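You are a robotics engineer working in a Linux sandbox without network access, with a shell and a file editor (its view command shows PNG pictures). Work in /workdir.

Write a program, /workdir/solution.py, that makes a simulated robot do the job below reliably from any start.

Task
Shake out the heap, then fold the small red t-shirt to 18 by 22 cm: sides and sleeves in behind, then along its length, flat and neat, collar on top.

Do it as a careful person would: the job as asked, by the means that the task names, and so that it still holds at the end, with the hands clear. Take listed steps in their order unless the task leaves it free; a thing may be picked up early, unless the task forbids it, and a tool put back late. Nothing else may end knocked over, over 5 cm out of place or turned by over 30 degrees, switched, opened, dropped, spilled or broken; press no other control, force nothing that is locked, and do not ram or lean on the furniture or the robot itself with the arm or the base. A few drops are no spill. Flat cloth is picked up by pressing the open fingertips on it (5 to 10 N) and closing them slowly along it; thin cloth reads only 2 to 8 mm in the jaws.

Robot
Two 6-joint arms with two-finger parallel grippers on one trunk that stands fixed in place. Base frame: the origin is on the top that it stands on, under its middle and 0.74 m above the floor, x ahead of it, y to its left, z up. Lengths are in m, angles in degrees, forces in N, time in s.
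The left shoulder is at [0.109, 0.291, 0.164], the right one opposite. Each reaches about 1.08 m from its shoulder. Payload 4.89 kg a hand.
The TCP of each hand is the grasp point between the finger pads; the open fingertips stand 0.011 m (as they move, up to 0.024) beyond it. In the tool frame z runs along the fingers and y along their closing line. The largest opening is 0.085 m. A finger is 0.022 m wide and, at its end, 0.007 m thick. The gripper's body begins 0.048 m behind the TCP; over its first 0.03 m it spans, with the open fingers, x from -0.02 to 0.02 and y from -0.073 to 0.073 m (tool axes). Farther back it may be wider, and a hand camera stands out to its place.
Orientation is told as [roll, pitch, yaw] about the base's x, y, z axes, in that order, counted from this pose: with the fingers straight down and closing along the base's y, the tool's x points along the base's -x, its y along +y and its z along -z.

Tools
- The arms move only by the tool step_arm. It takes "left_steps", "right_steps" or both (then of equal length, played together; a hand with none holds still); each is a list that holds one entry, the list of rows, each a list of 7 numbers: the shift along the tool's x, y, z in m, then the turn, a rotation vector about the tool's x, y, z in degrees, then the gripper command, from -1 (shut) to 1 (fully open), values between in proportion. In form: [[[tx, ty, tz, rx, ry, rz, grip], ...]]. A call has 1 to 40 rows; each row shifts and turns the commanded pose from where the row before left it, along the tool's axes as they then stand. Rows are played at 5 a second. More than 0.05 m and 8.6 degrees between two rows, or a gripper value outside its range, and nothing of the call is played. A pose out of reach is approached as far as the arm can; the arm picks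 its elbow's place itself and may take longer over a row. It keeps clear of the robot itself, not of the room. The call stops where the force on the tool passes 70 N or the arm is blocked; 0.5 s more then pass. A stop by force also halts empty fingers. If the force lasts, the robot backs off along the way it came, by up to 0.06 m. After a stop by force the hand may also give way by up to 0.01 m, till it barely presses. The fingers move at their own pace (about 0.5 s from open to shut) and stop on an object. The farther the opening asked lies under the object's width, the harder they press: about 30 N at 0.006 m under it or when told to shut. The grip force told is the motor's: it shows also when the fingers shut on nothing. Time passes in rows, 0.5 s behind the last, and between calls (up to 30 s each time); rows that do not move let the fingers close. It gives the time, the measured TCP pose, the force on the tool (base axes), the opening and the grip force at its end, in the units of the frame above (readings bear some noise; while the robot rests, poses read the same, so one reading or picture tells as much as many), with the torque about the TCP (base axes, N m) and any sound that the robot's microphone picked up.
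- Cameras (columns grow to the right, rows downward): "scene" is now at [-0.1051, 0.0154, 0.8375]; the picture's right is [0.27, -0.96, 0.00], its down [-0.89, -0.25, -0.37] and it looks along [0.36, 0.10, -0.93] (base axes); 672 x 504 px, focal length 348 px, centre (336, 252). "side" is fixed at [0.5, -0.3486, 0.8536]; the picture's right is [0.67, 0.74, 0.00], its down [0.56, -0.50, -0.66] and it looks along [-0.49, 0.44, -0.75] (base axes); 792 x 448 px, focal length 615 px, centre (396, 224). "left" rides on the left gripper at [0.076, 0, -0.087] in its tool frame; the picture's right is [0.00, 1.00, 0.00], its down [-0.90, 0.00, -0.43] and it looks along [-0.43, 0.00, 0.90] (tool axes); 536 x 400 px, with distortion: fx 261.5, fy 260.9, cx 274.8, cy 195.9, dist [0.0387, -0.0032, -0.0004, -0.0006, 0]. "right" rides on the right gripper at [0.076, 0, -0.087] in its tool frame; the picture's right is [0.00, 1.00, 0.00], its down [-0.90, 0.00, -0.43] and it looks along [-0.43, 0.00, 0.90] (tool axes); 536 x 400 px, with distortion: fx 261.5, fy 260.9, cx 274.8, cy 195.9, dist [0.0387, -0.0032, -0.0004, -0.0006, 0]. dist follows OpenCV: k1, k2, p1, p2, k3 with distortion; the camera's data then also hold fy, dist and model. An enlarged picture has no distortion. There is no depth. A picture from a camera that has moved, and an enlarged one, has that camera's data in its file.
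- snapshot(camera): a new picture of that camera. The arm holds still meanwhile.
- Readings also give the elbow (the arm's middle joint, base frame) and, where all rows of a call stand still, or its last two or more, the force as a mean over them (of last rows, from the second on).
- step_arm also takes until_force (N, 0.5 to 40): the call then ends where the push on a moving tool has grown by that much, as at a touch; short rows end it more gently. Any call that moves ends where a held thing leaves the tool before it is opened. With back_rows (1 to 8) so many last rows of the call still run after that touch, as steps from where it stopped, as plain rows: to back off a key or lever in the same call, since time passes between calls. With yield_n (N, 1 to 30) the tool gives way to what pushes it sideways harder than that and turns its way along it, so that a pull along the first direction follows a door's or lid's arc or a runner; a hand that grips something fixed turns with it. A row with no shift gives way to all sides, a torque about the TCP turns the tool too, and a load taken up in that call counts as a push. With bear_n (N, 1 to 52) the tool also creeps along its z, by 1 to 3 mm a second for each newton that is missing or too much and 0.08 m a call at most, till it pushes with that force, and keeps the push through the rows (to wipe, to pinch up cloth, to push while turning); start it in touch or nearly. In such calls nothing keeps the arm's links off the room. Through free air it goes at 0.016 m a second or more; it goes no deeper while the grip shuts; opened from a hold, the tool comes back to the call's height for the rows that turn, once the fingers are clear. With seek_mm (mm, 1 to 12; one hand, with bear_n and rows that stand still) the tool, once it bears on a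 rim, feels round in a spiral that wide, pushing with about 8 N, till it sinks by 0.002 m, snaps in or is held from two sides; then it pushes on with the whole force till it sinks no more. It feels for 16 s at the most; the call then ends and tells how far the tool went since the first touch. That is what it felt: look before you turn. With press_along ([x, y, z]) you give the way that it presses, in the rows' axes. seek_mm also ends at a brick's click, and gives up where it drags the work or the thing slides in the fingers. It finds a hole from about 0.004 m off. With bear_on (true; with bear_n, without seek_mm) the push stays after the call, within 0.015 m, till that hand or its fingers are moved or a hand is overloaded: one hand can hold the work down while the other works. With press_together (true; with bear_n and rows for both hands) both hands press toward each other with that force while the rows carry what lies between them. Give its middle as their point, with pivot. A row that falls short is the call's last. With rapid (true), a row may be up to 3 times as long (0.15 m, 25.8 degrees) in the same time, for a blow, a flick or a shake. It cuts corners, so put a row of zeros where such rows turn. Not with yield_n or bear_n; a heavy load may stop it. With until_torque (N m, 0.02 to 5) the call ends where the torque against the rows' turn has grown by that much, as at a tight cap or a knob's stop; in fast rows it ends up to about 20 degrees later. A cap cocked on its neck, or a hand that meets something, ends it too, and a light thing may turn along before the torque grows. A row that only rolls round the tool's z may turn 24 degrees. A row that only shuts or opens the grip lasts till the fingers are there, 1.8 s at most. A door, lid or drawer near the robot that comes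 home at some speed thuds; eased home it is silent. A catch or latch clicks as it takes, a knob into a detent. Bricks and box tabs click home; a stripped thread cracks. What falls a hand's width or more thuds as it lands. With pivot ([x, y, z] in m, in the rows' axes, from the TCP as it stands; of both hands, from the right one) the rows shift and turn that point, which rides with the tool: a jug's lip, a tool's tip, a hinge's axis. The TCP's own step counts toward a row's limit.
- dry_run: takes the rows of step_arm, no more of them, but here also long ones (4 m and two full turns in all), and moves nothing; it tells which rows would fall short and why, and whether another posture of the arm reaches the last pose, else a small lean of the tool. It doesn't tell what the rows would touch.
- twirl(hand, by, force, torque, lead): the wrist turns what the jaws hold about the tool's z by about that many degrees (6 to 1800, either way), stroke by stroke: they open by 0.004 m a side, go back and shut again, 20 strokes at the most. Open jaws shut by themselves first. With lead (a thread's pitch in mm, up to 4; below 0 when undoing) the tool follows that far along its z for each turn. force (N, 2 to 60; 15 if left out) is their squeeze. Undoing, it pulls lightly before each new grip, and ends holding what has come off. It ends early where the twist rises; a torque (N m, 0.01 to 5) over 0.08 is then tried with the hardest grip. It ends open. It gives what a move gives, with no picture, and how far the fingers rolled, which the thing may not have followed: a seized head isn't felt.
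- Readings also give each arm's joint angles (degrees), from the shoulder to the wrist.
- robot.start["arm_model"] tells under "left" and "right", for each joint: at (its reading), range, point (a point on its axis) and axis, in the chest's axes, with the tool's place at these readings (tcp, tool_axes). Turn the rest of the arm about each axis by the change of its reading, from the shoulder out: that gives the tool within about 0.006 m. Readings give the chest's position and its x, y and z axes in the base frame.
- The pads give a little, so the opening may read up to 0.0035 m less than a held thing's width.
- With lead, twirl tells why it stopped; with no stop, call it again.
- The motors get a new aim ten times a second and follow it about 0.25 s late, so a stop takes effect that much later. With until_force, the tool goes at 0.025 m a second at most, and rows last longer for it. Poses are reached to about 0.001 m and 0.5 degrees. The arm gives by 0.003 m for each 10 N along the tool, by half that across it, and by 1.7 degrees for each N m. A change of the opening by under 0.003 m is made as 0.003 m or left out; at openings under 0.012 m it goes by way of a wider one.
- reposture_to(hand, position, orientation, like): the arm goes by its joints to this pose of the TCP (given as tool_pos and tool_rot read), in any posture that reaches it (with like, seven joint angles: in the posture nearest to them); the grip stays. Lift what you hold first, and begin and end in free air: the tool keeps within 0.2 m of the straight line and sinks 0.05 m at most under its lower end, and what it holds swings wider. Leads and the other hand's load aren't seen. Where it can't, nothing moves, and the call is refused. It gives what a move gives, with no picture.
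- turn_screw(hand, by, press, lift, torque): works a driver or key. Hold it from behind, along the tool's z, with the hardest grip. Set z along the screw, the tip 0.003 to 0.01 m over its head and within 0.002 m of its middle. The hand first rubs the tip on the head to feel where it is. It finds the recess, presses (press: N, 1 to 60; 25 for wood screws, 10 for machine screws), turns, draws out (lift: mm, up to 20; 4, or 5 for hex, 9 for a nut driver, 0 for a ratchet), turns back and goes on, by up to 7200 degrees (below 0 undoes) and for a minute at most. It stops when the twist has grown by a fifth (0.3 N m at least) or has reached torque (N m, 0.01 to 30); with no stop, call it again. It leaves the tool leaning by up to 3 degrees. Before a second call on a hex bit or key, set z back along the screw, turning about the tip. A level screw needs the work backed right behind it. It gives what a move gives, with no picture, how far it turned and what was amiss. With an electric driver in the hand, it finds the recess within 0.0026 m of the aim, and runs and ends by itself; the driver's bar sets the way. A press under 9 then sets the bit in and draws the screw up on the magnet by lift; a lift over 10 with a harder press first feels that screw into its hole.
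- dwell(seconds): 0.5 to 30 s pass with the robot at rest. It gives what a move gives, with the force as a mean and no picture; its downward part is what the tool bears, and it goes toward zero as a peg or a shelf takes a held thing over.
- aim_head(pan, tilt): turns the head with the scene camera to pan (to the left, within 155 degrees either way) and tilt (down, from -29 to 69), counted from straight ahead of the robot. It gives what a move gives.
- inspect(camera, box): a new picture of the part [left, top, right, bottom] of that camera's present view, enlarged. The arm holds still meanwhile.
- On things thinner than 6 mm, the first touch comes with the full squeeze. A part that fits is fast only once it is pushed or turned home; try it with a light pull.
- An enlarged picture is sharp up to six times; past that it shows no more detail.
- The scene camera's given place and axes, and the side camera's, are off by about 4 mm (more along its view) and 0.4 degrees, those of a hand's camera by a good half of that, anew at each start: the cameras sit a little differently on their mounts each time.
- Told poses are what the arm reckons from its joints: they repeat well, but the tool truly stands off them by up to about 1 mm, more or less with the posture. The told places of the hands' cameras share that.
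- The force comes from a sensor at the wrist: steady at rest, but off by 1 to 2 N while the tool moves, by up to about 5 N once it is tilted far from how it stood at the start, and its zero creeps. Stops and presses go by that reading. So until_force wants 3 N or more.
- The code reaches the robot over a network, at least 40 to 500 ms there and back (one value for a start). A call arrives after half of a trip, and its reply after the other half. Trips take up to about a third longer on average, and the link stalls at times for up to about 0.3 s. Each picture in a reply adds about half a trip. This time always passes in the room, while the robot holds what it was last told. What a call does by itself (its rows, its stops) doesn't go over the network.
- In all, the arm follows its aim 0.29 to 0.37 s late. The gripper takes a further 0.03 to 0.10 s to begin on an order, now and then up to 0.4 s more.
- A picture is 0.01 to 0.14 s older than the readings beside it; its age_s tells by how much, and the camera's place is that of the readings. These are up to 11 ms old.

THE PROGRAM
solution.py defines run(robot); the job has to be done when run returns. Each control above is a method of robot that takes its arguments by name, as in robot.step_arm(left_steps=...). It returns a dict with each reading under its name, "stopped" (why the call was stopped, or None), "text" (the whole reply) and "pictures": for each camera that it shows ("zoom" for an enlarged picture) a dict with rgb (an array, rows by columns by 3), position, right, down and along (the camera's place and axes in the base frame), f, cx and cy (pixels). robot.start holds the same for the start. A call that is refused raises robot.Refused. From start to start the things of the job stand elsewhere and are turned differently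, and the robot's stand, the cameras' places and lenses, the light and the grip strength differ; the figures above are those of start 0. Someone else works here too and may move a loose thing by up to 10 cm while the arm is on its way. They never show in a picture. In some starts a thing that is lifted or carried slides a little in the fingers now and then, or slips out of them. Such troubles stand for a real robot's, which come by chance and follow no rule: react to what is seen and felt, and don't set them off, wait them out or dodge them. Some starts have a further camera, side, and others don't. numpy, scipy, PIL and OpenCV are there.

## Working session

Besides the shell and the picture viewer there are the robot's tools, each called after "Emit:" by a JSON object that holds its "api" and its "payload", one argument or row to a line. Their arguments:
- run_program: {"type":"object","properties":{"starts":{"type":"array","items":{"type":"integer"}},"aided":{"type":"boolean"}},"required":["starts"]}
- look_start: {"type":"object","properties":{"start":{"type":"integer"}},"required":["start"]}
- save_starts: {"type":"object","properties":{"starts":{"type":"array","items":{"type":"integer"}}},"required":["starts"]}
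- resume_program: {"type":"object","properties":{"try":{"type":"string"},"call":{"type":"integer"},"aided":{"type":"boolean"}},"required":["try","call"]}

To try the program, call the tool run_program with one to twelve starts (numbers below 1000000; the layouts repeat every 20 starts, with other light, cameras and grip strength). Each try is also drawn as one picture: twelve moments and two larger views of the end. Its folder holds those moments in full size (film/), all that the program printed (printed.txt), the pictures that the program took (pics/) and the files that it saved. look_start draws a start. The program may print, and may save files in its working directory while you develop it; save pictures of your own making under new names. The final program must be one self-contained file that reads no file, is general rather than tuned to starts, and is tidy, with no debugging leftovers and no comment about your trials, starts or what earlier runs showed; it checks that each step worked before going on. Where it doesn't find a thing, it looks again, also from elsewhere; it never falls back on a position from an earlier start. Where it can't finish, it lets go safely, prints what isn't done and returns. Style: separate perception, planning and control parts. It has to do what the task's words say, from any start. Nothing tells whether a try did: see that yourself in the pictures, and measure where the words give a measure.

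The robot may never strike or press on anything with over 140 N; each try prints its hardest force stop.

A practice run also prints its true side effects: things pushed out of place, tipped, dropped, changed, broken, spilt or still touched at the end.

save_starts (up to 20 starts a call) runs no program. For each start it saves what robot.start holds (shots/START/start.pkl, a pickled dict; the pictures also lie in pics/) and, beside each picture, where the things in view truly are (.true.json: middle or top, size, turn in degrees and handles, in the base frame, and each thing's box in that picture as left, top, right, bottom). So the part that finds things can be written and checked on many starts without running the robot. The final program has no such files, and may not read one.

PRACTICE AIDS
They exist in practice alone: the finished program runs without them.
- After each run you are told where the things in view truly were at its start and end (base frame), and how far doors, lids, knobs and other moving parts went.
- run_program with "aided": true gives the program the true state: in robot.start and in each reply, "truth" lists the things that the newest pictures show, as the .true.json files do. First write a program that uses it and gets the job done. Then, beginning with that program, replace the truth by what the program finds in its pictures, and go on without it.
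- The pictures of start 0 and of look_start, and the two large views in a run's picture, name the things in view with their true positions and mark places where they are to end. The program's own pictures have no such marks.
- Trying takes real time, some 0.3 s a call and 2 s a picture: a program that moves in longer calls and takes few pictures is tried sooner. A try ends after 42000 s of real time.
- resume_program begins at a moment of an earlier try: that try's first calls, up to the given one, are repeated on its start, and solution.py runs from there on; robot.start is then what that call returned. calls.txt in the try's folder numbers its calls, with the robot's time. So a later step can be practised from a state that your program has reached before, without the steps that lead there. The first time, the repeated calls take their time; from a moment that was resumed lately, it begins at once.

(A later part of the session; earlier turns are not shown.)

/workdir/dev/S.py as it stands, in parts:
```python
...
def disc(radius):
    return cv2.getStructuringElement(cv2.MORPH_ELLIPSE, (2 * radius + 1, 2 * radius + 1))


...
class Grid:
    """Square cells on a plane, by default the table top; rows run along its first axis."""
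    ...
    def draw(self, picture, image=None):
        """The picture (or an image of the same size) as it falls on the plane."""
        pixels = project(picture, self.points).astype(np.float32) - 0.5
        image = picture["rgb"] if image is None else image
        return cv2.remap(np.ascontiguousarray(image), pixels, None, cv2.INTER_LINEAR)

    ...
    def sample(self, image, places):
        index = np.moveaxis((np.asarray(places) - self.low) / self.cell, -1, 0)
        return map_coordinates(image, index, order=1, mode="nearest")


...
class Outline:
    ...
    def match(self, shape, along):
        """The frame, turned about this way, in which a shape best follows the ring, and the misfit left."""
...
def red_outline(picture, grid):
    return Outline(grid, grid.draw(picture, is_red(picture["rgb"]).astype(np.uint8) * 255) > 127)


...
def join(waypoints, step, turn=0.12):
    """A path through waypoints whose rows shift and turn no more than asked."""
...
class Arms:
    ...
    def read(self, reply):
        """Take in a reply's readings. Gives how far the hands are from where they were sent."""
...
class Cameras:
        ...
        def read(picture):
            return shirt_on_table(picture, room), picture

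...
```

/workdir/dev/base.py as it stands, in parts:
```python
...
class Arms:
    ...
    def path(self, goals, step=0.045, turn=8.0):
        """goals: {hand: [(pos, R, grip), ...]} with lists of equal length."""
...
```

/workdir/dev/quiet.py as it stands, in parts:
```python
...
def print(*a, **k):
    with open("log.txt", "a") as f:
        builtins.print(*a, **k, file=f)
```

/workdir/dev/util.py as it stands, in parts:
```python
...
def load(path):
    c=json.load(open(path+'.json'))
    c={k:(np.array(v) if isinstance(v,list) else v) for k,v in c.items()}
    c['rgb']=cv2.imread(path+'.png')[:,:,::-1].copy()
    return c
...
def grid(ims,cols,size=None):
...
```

```bash
cd /workdir; for d in runs/011_start9 runs/012_start9 runs/013_start{0,1,3,4,10} runs/010_start{0,9}; do echo $d $(awk '/^#/{for(i=1;i<=NF;i++) if($i=="real") s+=$(i+1); n++} END{print n, s}' $d/log.txt) bear: $(grep "bear_n" $d/log.txt | sed 's/.*real \([0-9]*\).*/\1/' | tr '\n' ' '); done; grep "^#" runs/013_start0/log.txt | cut -c1-90 | head -70; grep TRUTH runs/013_start[0-9]/log.txt | sed "s/.*start\([0-9]*\).*top_z': \([0-9.]*\).*open': \([0-9.]*\).*/\1 \2 \3/" | uniq | tr '\n' ';'
```

```text
runs/011_start9 19 368 bear: 57
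runs/012_start9 19 636 bear: 87
runs/013_start0 79 5469 bear: 418 307 102 120 654
runs/013_start1 94 7157 bear: 241 574 419 175 108 416
runs/013_start3 133 9183 bear: 228 293 125 567 421 111 350 239 242
runs/013_start4 139 9667 bear: 660 675 179 91 121 354 91 200 283
runs/013_start10 79 5982 bear: 238 160 121 513 480
runs/010_start0 71 3889 bear: 131 244 87 252 321
runs/010_start9 98 4992 bear: 108 227 93 96 176 167 200
#1 aim_head  {'pan': 0, 'tilt': 58} real 4 clock 1.2 
#2 snapshot  {'camera': 'scene'} real 2 clock None 
#3 step_arm 9 {} real 8 clock 3.9 
#4 inspect  {'camera': 'scene', 'box': [176, 200, 460, 407]} real 2 clock None 
#5 step_arm 15 {} real 12 clock 8.2 
#6 snapshot  {'camera': 'left'} real 3 clock None 
#7 snapshot  {'camera': 'right'} real 2 clock None 
#8 step_arm 3 {} real 19 clock 9.7 
#9 step_arm 6 {'until_force': 4} real 124 clock 11.8 stopped in row 6 (left hand): the for
#10 step_arm 6 {'bear_n': 6} real 418 clock 19.1 
#11 step_arm 17 {} real 159 clock 23.2 
#12 step_arm 32 {'until_force': 3} real 276 clock 29.9 stopped in row 31 (left hand): the 
#13 step_arm 10 {'rapid': True} real 122 clock 32.8 
#14 inspect  {'camera': 'scene', 'box': [102, 84, 502, 264]} real 4 clock None 
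#15 step_arm 24 {} real 285 clock 38.4 
#16 step_arm 2 {} real 51 clock 39.7 
#17 step_arm 5 {} real 32 clock 41.5 
#18 step_arm 10 {} real 17 clock 44.2 
#19 inspect  {'camera': 'scene', 'box': [176, 200, 460, 407]} real 2 clock None 
#20 step_arm 30 {} real 18 clock 51.6 
#21 snapshot  {'camera': 'left'} real 2 clock None 
#22 snapshot  {'camera': 'right'} real 1 clock None 
#23 step_arm 3 {} real 17 clock 53.0 
#24 step_arm 4 {'until_force': 4} real 51 clock 54.7 stopped in row 4 (right hand): the fo
#25 step_arm 6 {'bear_n': 6} real 307 clock 62.0 
#26 step_arm 15 {} real 190 clock 65.9 
#27 step_arm 7 {'until_force': 3} real 85 clock 67.6 stopped in row 6 (right hand): the fo
#28 step_arm 10 {'rapid': True} real 126 clock 70.4 
#29 inspect  {'camera': 'scene', 'box': [102, 84, 502, 264]} real 2 clock None 
#30 step_arm 38 {} real 448 clock 78.8 
#31 step_arm 2 {} real 53 clock 80.1 
#32 step_arm 5 {} real 53 clock 81.8 
#33 step_arm 20 {} real 25 clock 86.5 
#34 inspect  {'camera': 'scene', 'box': [176, 200, 460, 407]} real 3 clock None 
#35 step_arm 16 {} real 10 clock 90.8 
#36 snapshot  {'camera': 'left'} real 1 clock None 
#37 snapshot  {'camera': 'right'} real 1 clock None 
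#38 step_arm 4 {} real 4 clock 92.5 
#39 step_arm 6 {'until_force': 4} real 40 clock 94.4 stopped in row 6 (right hand): the fo
#40 step_arm 6 {'bear_n': 6} real 102 clock 97.3 
#41 step_arm 13 {} real 204 clock 100.6 
#42 step_arm 2 {} real 82 clock 101.9 
#43 step_arm 5 {} real 64 clock 103.6 
#44 step_arm 13 {} real 36 clock 107.0 
#45 inspect  {'camera': 'scene', 'box': [176, 200, 460, 407]} real 2 clock None 
#46 step_arm 10 {} real 7 clock 110.0 
#47 snapshot  {'camera': 'left'} real 1 clock None 
#48 snapshot  {'camera': 'right'} real 1 clock None 
#49 step_arm 3 {} real 8 clock 111.5 
#50 step_arm 6 {'until_force': 4} real 52 clock 113.5 stopped in row 6 (left hand): the fo
#51 step_arm 6 {'bear_n': 6} real 120 clock 116.0 
#52 step_arm 11 {} real 271 clock 119.0 
#53 step_arm 2 {} real 72 clock 120.3 
#54 step_arm 5 {} real 91 clock 122.0 
#55 step_arm 13 {} real 34 clock 125.3 
#56 inspect  {'camera': 'scene', 'box': [176, 200, 460, 407]} real 2 clock None 
#57 step_arm 16 {} real 13 clock 130.2 
#58 snapshot  {'camera': 'left'} real 2 clock None 
#59 snapshot  {'camera': 'right'} real 2 clock None 
#60 step_arm 3 {} real 36 clock 132.0 
#61 step_arm 6 {'until_force': 4} real 93 clock 134.1 stopped in row 6 (right hand): the f
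#62 step_arm 6 {'bear_n': 6} real 654 clock 141.8 
#63 step_arm 21 {} real 313 clock 146.9 
#64 step_arm 2 {} real 50 clock 148.2 
#65 step_arm 5 {} real 55 clock 149.9 
#66 step_arm 22 {} real 27 clock 155.0 
#67 inspect  {'camera': 'scene', 'box': [176, 200, 460, 407]} real 1 clock None 
#68 inspect  {'camera': 'scene', 'box': [301, 241, 438, 342]} real 1 clock None 
#69 step_arm 16 {} real 10 clock 159.5 
#70 snapshot  {'camera': 'left'} real 2 clock None 
0 0.111 0.2;0 0.541 0.14;0 0.027 0.69;0 0.543 0.12;0 0.034 0.93;0 0.039 0.71;0 0.039 0.52;0 0.043 0.28;1 0.111 0.2;1 0.536 0.12;1 0.034 0.65;1 0.539 0.12;1 0.027 0.92;1 0.546 0.1;1 0.026 0.95;1 0.026 0.72;1 0.031 0.49;1 0.037 0.26;2 0.111 0.2;2 0.54 0.14;2 0.028 0.66;2 0.544 0.11;2 0.033 0.93;2 0.032 0.73;2 0.036 0.54;2 0.047 0.29;3 0.111 0.2;3 0.538 0.13;3 0.035 0.64;3 0.538 0.12;3 0.022 0.96;3 0.541 0.1;3 0.03 0.94;3 0.541 0.11;3 0.034 0.94;3 0.538 0.11;3 0.033 0.94;3 0.038 0.72;3 0.042 0.49;3 0.041 0.51;3 0.037 0.27;4 0.111 0.2;4 0.538 0.13;4 0.032 0.64;4 0.546 0.12;4 0.035 0.91;4 0.543 0.11;4 0.029 0.94;4 0.544 0.1;4 0.03 0.93;4 0.541 0.1;4 0.032 0.94;4 0.539 0.1;4 0.03 0.93;4 0.036 0.72;4 0.036 0.5;4 0.039 0.29;5 0.111 0.2;5 0.538 0.14;5 0.034 0.64;5 0.538 0.12;5 0.021 0.95;5 0.539 0.1;5 0.032 0.96;5 0.031 0.74;5 0.043 0.53;5 0.044 0.28;6 0.111 0.2;6 0.538 0.13;6 0.034 0.64;6 0.538 0.13;6 0.025 0.94;6 0.543 0.11;6 0.033 0.95;6 0.033 0.7;6 0.04 0.51;6 0.045 0.28;6 0.039 0.28;7 0.111 0.2;7 0.543 0.15;7 0.031 0.68;7 0.542 0.11;7 0.028 0.94;7 0.031 0.7;7 0.042 0.52;7 0.048 0.27;8 0.111 0.2;8 0.542 0.14;8 0.031 0.68;8 0.542 0.11;8 0.028 0.92;8 0.032 0.69;8 0.036 0.53;8 0.047 0.29;9 0.111 0.2;9 0.54 0.14;9 0.034 0.64;9 0.537 0.13;9 0.035 0.89;9 0.542 0.11;9 0.03 0.95;9 0.029 0.75;9 0.039 0.49;9 0.037 0.24;
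```

```bash
cd /workdir; cat > dev/widths.py <<'E'
import sys,glob,re,ast
for d in sorted(glob.glob(f'/workdir/runs/{sys.argv[1]}_start*'),key=lambda d:int(d.split('start')[-1])):
    L=open(d+'/log.txt').read().split('\n'); out=[]; on=False
    for k,l in enumerate(L):
        if l.startswith('#') and 'step_arm' in l:
            w=[1000*float(L[k+a].split(' w ')[1].split()[0]) for a in (1,2)]
            if "'bear_n'" in l: out.append('|'); on=True
            if min(w)>12: on=False
            if on: out.append('%.1f/%.1f'%tuple(w)+('!' if 'left the tool' in l else ''))
    print('%2s'%d.split('start')[-1],' '.join(out))
E
python3 dev/widths.py 013; python3 dev/widths.py 010
```

```text
 0 | 3.7/4.1 3.7/4.1 3.7/4.1 3.7/4.1 3.7/4.1 | 3.3/3.3 3.0/3.3 3.0/3.3 3.3/3.3 3.0/3.3 | 3.3/2.2 3.3/2.2 | 2.2/3.3 2.2/3.3 | 2.2/3.7 1.9/3.0
 1 | 3.1/3.9 3.1/3.9 3.1/3.9 3.1/3.9 3.1/3.9 | 3.5/3.1 3.5/3.1 3.5/3.1 3.5/3.1 3.5/3.1 | 3.1/3.1 3.1/3.1 3.1/3.1 3.1/3.1 3.1/3.1 | 4.3/2.7 3.9/2.7 | 3.9/4.3 3.5/4.3 | 2.3/2.0 2.0/2.0
 2 | 3.6/3.6 3.2/3.2 3.2/3.6 3.2/3.6 3.2/3.2 | 3.6/2.8 3.2/2.8 3.2/2.8 3.2/2.8 3.2/2.8 | 7.2/2.4 2.8/2.4 | 2.4/2.4 2.4/2.4 | 2.0/2.8 2.0/2.8
 3 | 4.4/3.6 4.4/3.6 4.4/3.6 4.4/3.6 4.4/3.6 | 3.6/3.6 3.2/3.6 3.2/3.6 3.2/3.6 3.2/3.6 | 2.8/4.0 2.4/3.6 2.4/3.6 2.4/3.6 2.8/3.6 | 4.0/3.2 4.0/3.2 4.0/3.2 4.0/3.2 3.6/3.2 | 3.6/4.4 3.6/4.0 3.6/4.0 3.6/4.0 3.6/3.6 | 4.4/2.8 4.4/2.8 | 7.2/6.8 3.2/4.0 | 0.0/3.2 | 3.2/3.6 3.2/3.2
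 4 | 3.6/4.0 3.6/4.0 3.6/4.0 3.6/4.0 3.6/4.0 | 3.3/2.6 3.3/2.6 3.3/2.6 3.3/2.6 3.3/2.6 | 3.3/2.6 3.3/2.6 3.3/2.6 3.3/2.6 2.6/2.6 | 3.6/3.6 3.6/3.3 3.6/3.3 3.6/3.3 3.6/3.3 | 3.3/2.6 3.3/2.6 3.3/2.6 3.3/2.6 3.3/2.6 | 4.0/3.6 4.0/3.6 4.0/3.6 4.0/3.6 4.0/3.3 | 3.6/3.3 3.6/3.3 | 2.6/5.3 2.3/3.3 | 1.7/3.3 1.7/3.3
 5 | 4.0/3.5 4.0/3.5 4.0/3.5 4.0/3.5 4.0/3.2 | 4.0/3.5 4.0/3.2 4.0/3.2 4.0/3.2 3.5/3.2 | 3.2/4.5 3.2/4.0 3.2/4.0 3.2/4.0 3.2/4.0 | 8.0/2.5 2.7/2.5 | 2.7/2.7 2.7/2.7 | 2.5/3.2 2.5/2.0
 6 | 3.6/3.6 3.6/3.6 3.6/3.6 3.6/3.6 3.6/3.6 | 3.2/2.8 3.2/2.8 3.2/2.8 3.2/2.8 3.2/2.8 | 4.4/2.8 4.0/2.8 4.0/2.8 4.0/2.8 4.0/2.8 | 2.8/2.4 2.8/2.4 | 2.4/3.2 2.4/3.2 | 0.8/3.6 0.8/3.6
 7 | 3.3/3.6 3.3/3.6 3.3/3.6 3.3/3.6 3.3/3.6 | 3.3/3.3 3.3/3.3 3.3/3.3 3.3/3.3 3.3/3.3 | 2.7/2.4 2.7/2.4 | 2.7/2.7 2.7/2.7 | 1.5/2.7 1.5/2.7
 8 | 3.1/3.6 3.1/3.6 3.1/3.6 3.1/3.6 3.1/3.6 | 3.1/3.9 3.1/3.6 3.1/3.6 3.1/3.6 3.1/3.6 | 3.1/3.1 3.1/3.1 | 2.8/2.5 2.8/2.5 | 3.1/0.8 2.8/0.8
 9 | 4.2/3.4 4.2/3.4 4.2/3.4 4.2/3.4 4.2/3.4 | 3.0/3.4 3.0/3.4 3.0/3.4 3.0/3.4 3.0/3.4 | 3.4/3.0 3.4/3.0 3.4/3.0 3.4/3.0 3.4/3.0 | 3.0/2.3 3.0/2.3 | 3.0/2.7 3.0/2.7 | 2.3/3.4 2.3/3.0
10 | 3.3/3.6 3.3/3.3 3.3/3.3 3.3/3.3 3.3/3.3 | 3.3/3.3 3.3/3.3 3.3/3.3 3.3/3.3 3.3/3.3 | 3.6/3.3 3.6/3.3 | 8.9/2.6 4.3/2.3 | 3.3/0.7 2.3/0.0
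11 | 2.8/4.1 2.8/3.6 2.8/3.6 2.8/3.6 2.8/3.6 | 3.6/3.2 3.6/3.2 3.6/3.2 3.6/3.2 3.6/3.2 | 2.8/2.8 2.8/2.8 2.8/2.8 2.8/2.8 2.8/2.4 2.8/2.4 | 3.6/3.2 3.2/3.2 3.2/3.2 3.2/3.2 3.2/3.2 | 3.2/3.6 3.2/3.2 3.2/3.2 3.2/3.2 3.2/3.2 | 4.1/2.4 4.1/2.4 | 3.2/2.4 3.2/2.4 | 2.0/2.4 2.0/2.4
 0 | 3.3/3.7 3.3/3.7 3.3/3.7 3.3/3.7 3.3/3.7 | 3.3/3.3 3.3/3.3 3.3/3.3 3.3/3.3 3.3/3.3 3.3/3.3 | 3.7/4.4 3.7/4.1 3.7/4.1 3.7/4.1 | 3.3/2.2 3.3/2.2 | 5.9/2.2 3.3/1.9
 1 | 3.1/3.1 3.1/3.1 3.1/3.1 3.1/3.1 3.1/3.1 | 3.9/2.7 3.9/2.7 3.5/2.7 3.5/2.7 3.5/2.7 | 3.1/3.5 2.7/3.1 2.7/3.1 2.7/3.1 2.7/3.1 | 2.7/3.9 2.7/3.9 2.7/3.9 2.7/3.9 | 2.7/3.9 2.7/2.3 | 3.9/2.3 3.5/2.3 | 2.0/3.5 2.0/3.1
 2 | 3.6/4.0 3.6/4.0 3.2/4.0 3.6/4.0 3.6/4.0 | 2.8/2.8 2.8/2.8 2.8/2.8 2.8/2.8 2.8/2.8 2.8/2.8 | 3.2/3.2 3.2/3.2 3.2/3.6 3.2/3.2 | 3.6/2.4 3.6/2.4
 3 | 2.8/4.4 2.8/4.0 2.8/4.0 2.8/4.0 2.8/4.0 | 3.6/4.0 3.6/3.6 3.6/3.6 3.6/3.6
 4 | 5.0/2.3 5.0/2.3 5.0/2.3 5.0/2.3 5.0/2.3 | 4.0/3.3 4.0/3.3 4.0/3.3 4.0/3.3 3.6/3.3 | 4.0/3.3 3.6/3.3 3.6/3.3 3.6/3.3 | 2.6/4.0 2.6/4.0 | 2.6/3.6 2.6/3.6 | 4.3/4.0 4.3/3.6
 5 | 4.5/3.2 4.0/3.2 4.0/3.2 4.0/3.2 4.5/3.2 | 3.2/3.2 3.2/3.2 3.2/3.2 3.2/3.2 2.7/3.2 | 4.0/4.7 4.0/4.0 4.0/4.5 4.0/4.5 3.5/4.0 | 4.7/4.0 4.7/4.0 4.7/4.0 4.7/4.0 4.5/4.0
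 6 | 2.8/3.6 2.8/3.6 2.8/3.6 2.8/3.6 2.8/3.6 | 2.8/3.2 2.8/3.2 2.8/3.2 2.8/3.2 2.4/2.8 | 3.2/2.4 2.8/2.4 2.8/2.4 2.8/2.4 2.8/2.4 | 3.2/2.8 3.2/2.8 3.2/2.8 3.2/2.8 | 4.0/2.0 4.0/2.0 | 3.2/2.4 3.2/2.4
 7 | 4.5/3.6 4.5/3.3 3.9/3.3 3.9/3.3 4.5/3.3 | 4.5/3.3 3.9/3.3 4.5/2.7 3.9/2.7 3.9/2.7 | 2.7/2.4 2.7/2.4 2.7/2.4 2.7/2.4 | 3.6/2.7 3.6/2.7 | 3.3/2.4 2.7/2.4 | 3.9/3.6 3.6/3.3
 8 | 4.5/2.8 3.9/2.5 3.9/2.5 3.9/2.5 3.9/2.5 | 3.1/3.6 3.1/3.1 3.1/3.6 3.1/3.1 3.1/3.1 | 3.6/3.6 3.6/3.6 3.1/3.6 3.1/3.6 | 3.6/4.5 3.6/3.9 | 3.6/3.9 3.6/3.6 | 5.9/3.6 3.6/3.6
 9 | 4.2/3.4 3.4/3.4 4.2/3.0 4.2/3.0 4.2/3.0 | 2.7/3.0 2.7/3.0 2.7/3.0 2.7/3.0 2.7/3.0 2.7/3.0 | 2.7/3.0 2.7/3.0 2.7/3.0 2.7/3.0 2.3/3.0 2.3/3.0 | 3.4/3.4 3.4/3.4 3.4/3.4 3.4/3.4 | 2.7/1.9 2.7/1.9 | 3.0/2.3 2.7/2.3 | 2.3/2.7 2.3/2.7
10 | 3.3/3.6 3.3/3.6 3.3/3.6 3.3/3.6 3.3/3.6 | 3.3/3.6 3.3/3.6 3.3/3.6 3.3/3.6 3.3/3.6 | 2.6/2.6 2.6/2.6 2.6/2.6 2.6/2.6 | 4.3/4.3 4.3/4.0 | 7.3/3.6 3.3/3.6 | 7.6/7.6 5.9/6.3
11 | 3.2/3.6 3.2/3.6 3.2/3.6 3.2/3.6 3.2/3.6 | 3.2/2.8 3.2/2.8 2.8/2.8 2.8/2.8 2.8/2.8 | 3.6/4.1 3.6/3.6 3.6/3.6 3.6/3.6 3.6/3.6 | 7.6/3.2 4.3/3.2 4.3/3.2 4.3/3.2 | 3.2/3.2 3.2/3.2 | 2.8/2.8 2.8/2.8 | 3.2/3.2 3.2/3.2
```

```bash
cd /workdir; cat > dev/t_top.py <<'E'
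import sys,glob,re; sys.path.insert(0,'/workdir/dev')
exec(open('/workdir/dev/S.py').read())
import util
class R: right=-0.5; far=0.62
ims=[]
for run in sys.argv[1].split(','):
  for d in sorted(glob.glob(f'/workdir/runs/{run}_start*'),key=lambda d:int(d.split('start')[-1])):
    fs=sorted(glob.glob(d+'/pics/*zoom.png')); n=-1; hits=[]
    for l in open(d+'/log.txt'):
        if re.match(r'#\d+ inspect',l): n+=1
        if l.startswith('packet_size'): hits.append(n)
    if not hits: continue
    for off in (0,1):
        pic=util.load(fs[hits[0]+off][:-4]); o=red_outline(pic,Grid((0,-.3),(.6,.3),0.0015))
        g=Grid(o.centre-0.15,o.centre+0.15,0.001); light=np.log(g.draw(pic)[...,0].astype(np.float32)+1)
        dark=cv2.GaussianBlur(light,(0,0),4)-cv2.GaussianBlur(light,(0,0),1.5)
        m=cv2.erode((o.grid.sample(o.mask.astype(np.float32),g.places)>0.5).astype(np.uint8),disc(25))>0
        m&=g.places[...,1]>o.centre[1]-0.01
        print(d.split('/')[-1],off,'crease share %.3f %.3f rms %.4f'%((dark[m]>0.04).mean(),(dark[m]>0.08).mean(),dark[m].std()),end='  ')
        im=np.clip(200-dark*1500,0,255).astype(np.uint8); im=cv2.cvtColor(im,cv2.COLOR_GRAY2BGR); im[m,0]//=2; 
        if off: ims.append(im[::-1,::-1].copy())
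    print()
cv2.imwrite('/workdir/dev/v.jpg',util.grid(ims,6),[1,90])
E
python3 dev/t_top.py 013
```

```text
013_start0 0 crease share 0.026 0.000 rms 0.0179  013_start0 1 crease share 0.025 0.001 rms 0.0186  
013_start1 0 crease share 0.027 0.000 rms 0.0180  013_start1 1 crease share 0.028 0.000 rms 0.0179  
013_start2 0 crease share 0.034 0.000 rms 0.0194  013_start2 1 crease share 0.040 0.000 rms 0.0204  
013_start3 0 crease share 0.013 0.002 rms 0.0155  013_start3 1 crease share 0.021 0.003 rms 0.0168  
013_start4 0 crease share 0.034 0.003 rms 0.0198  013_start4 1 crease share 0.034 0.002 rms 0.0196  
013_start5 0 crease share 0.018 0.007 rms 0.0241  013_start5 1 crease share 0.029 0.008 rms 0.0278  
013_start6 0 crease share 0.026 0.000 rms 0.0184  013_start6 1 crease share 0.032 0.000 rms 0.0191  
013_start7 0 crease share 0.031 0.001 rms 0.0192  013_start7 1 crease share 0.030 0.000 rms 0.0194  
013_start8 0 crease share 0.017 0.000 rms 0.0165  013_start8 1 crease share 0.021 0.001 rms 0.0171  
013_start9 0 crease share 0.007 0.000 rms 0.0142  013_start9 1 crease share 0.010 0.000 rms 0.0146  
013_start10 0 crease share 0.181 0.102 rms 0.0625  013_start10 1 crease share 0.186 0.106 rms 0.0792  
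013_start11 0 crease share 0.026 0.004 rms 0.0188  013_start11 1 crease share 0.026 0.007 rms 0.0200  
```

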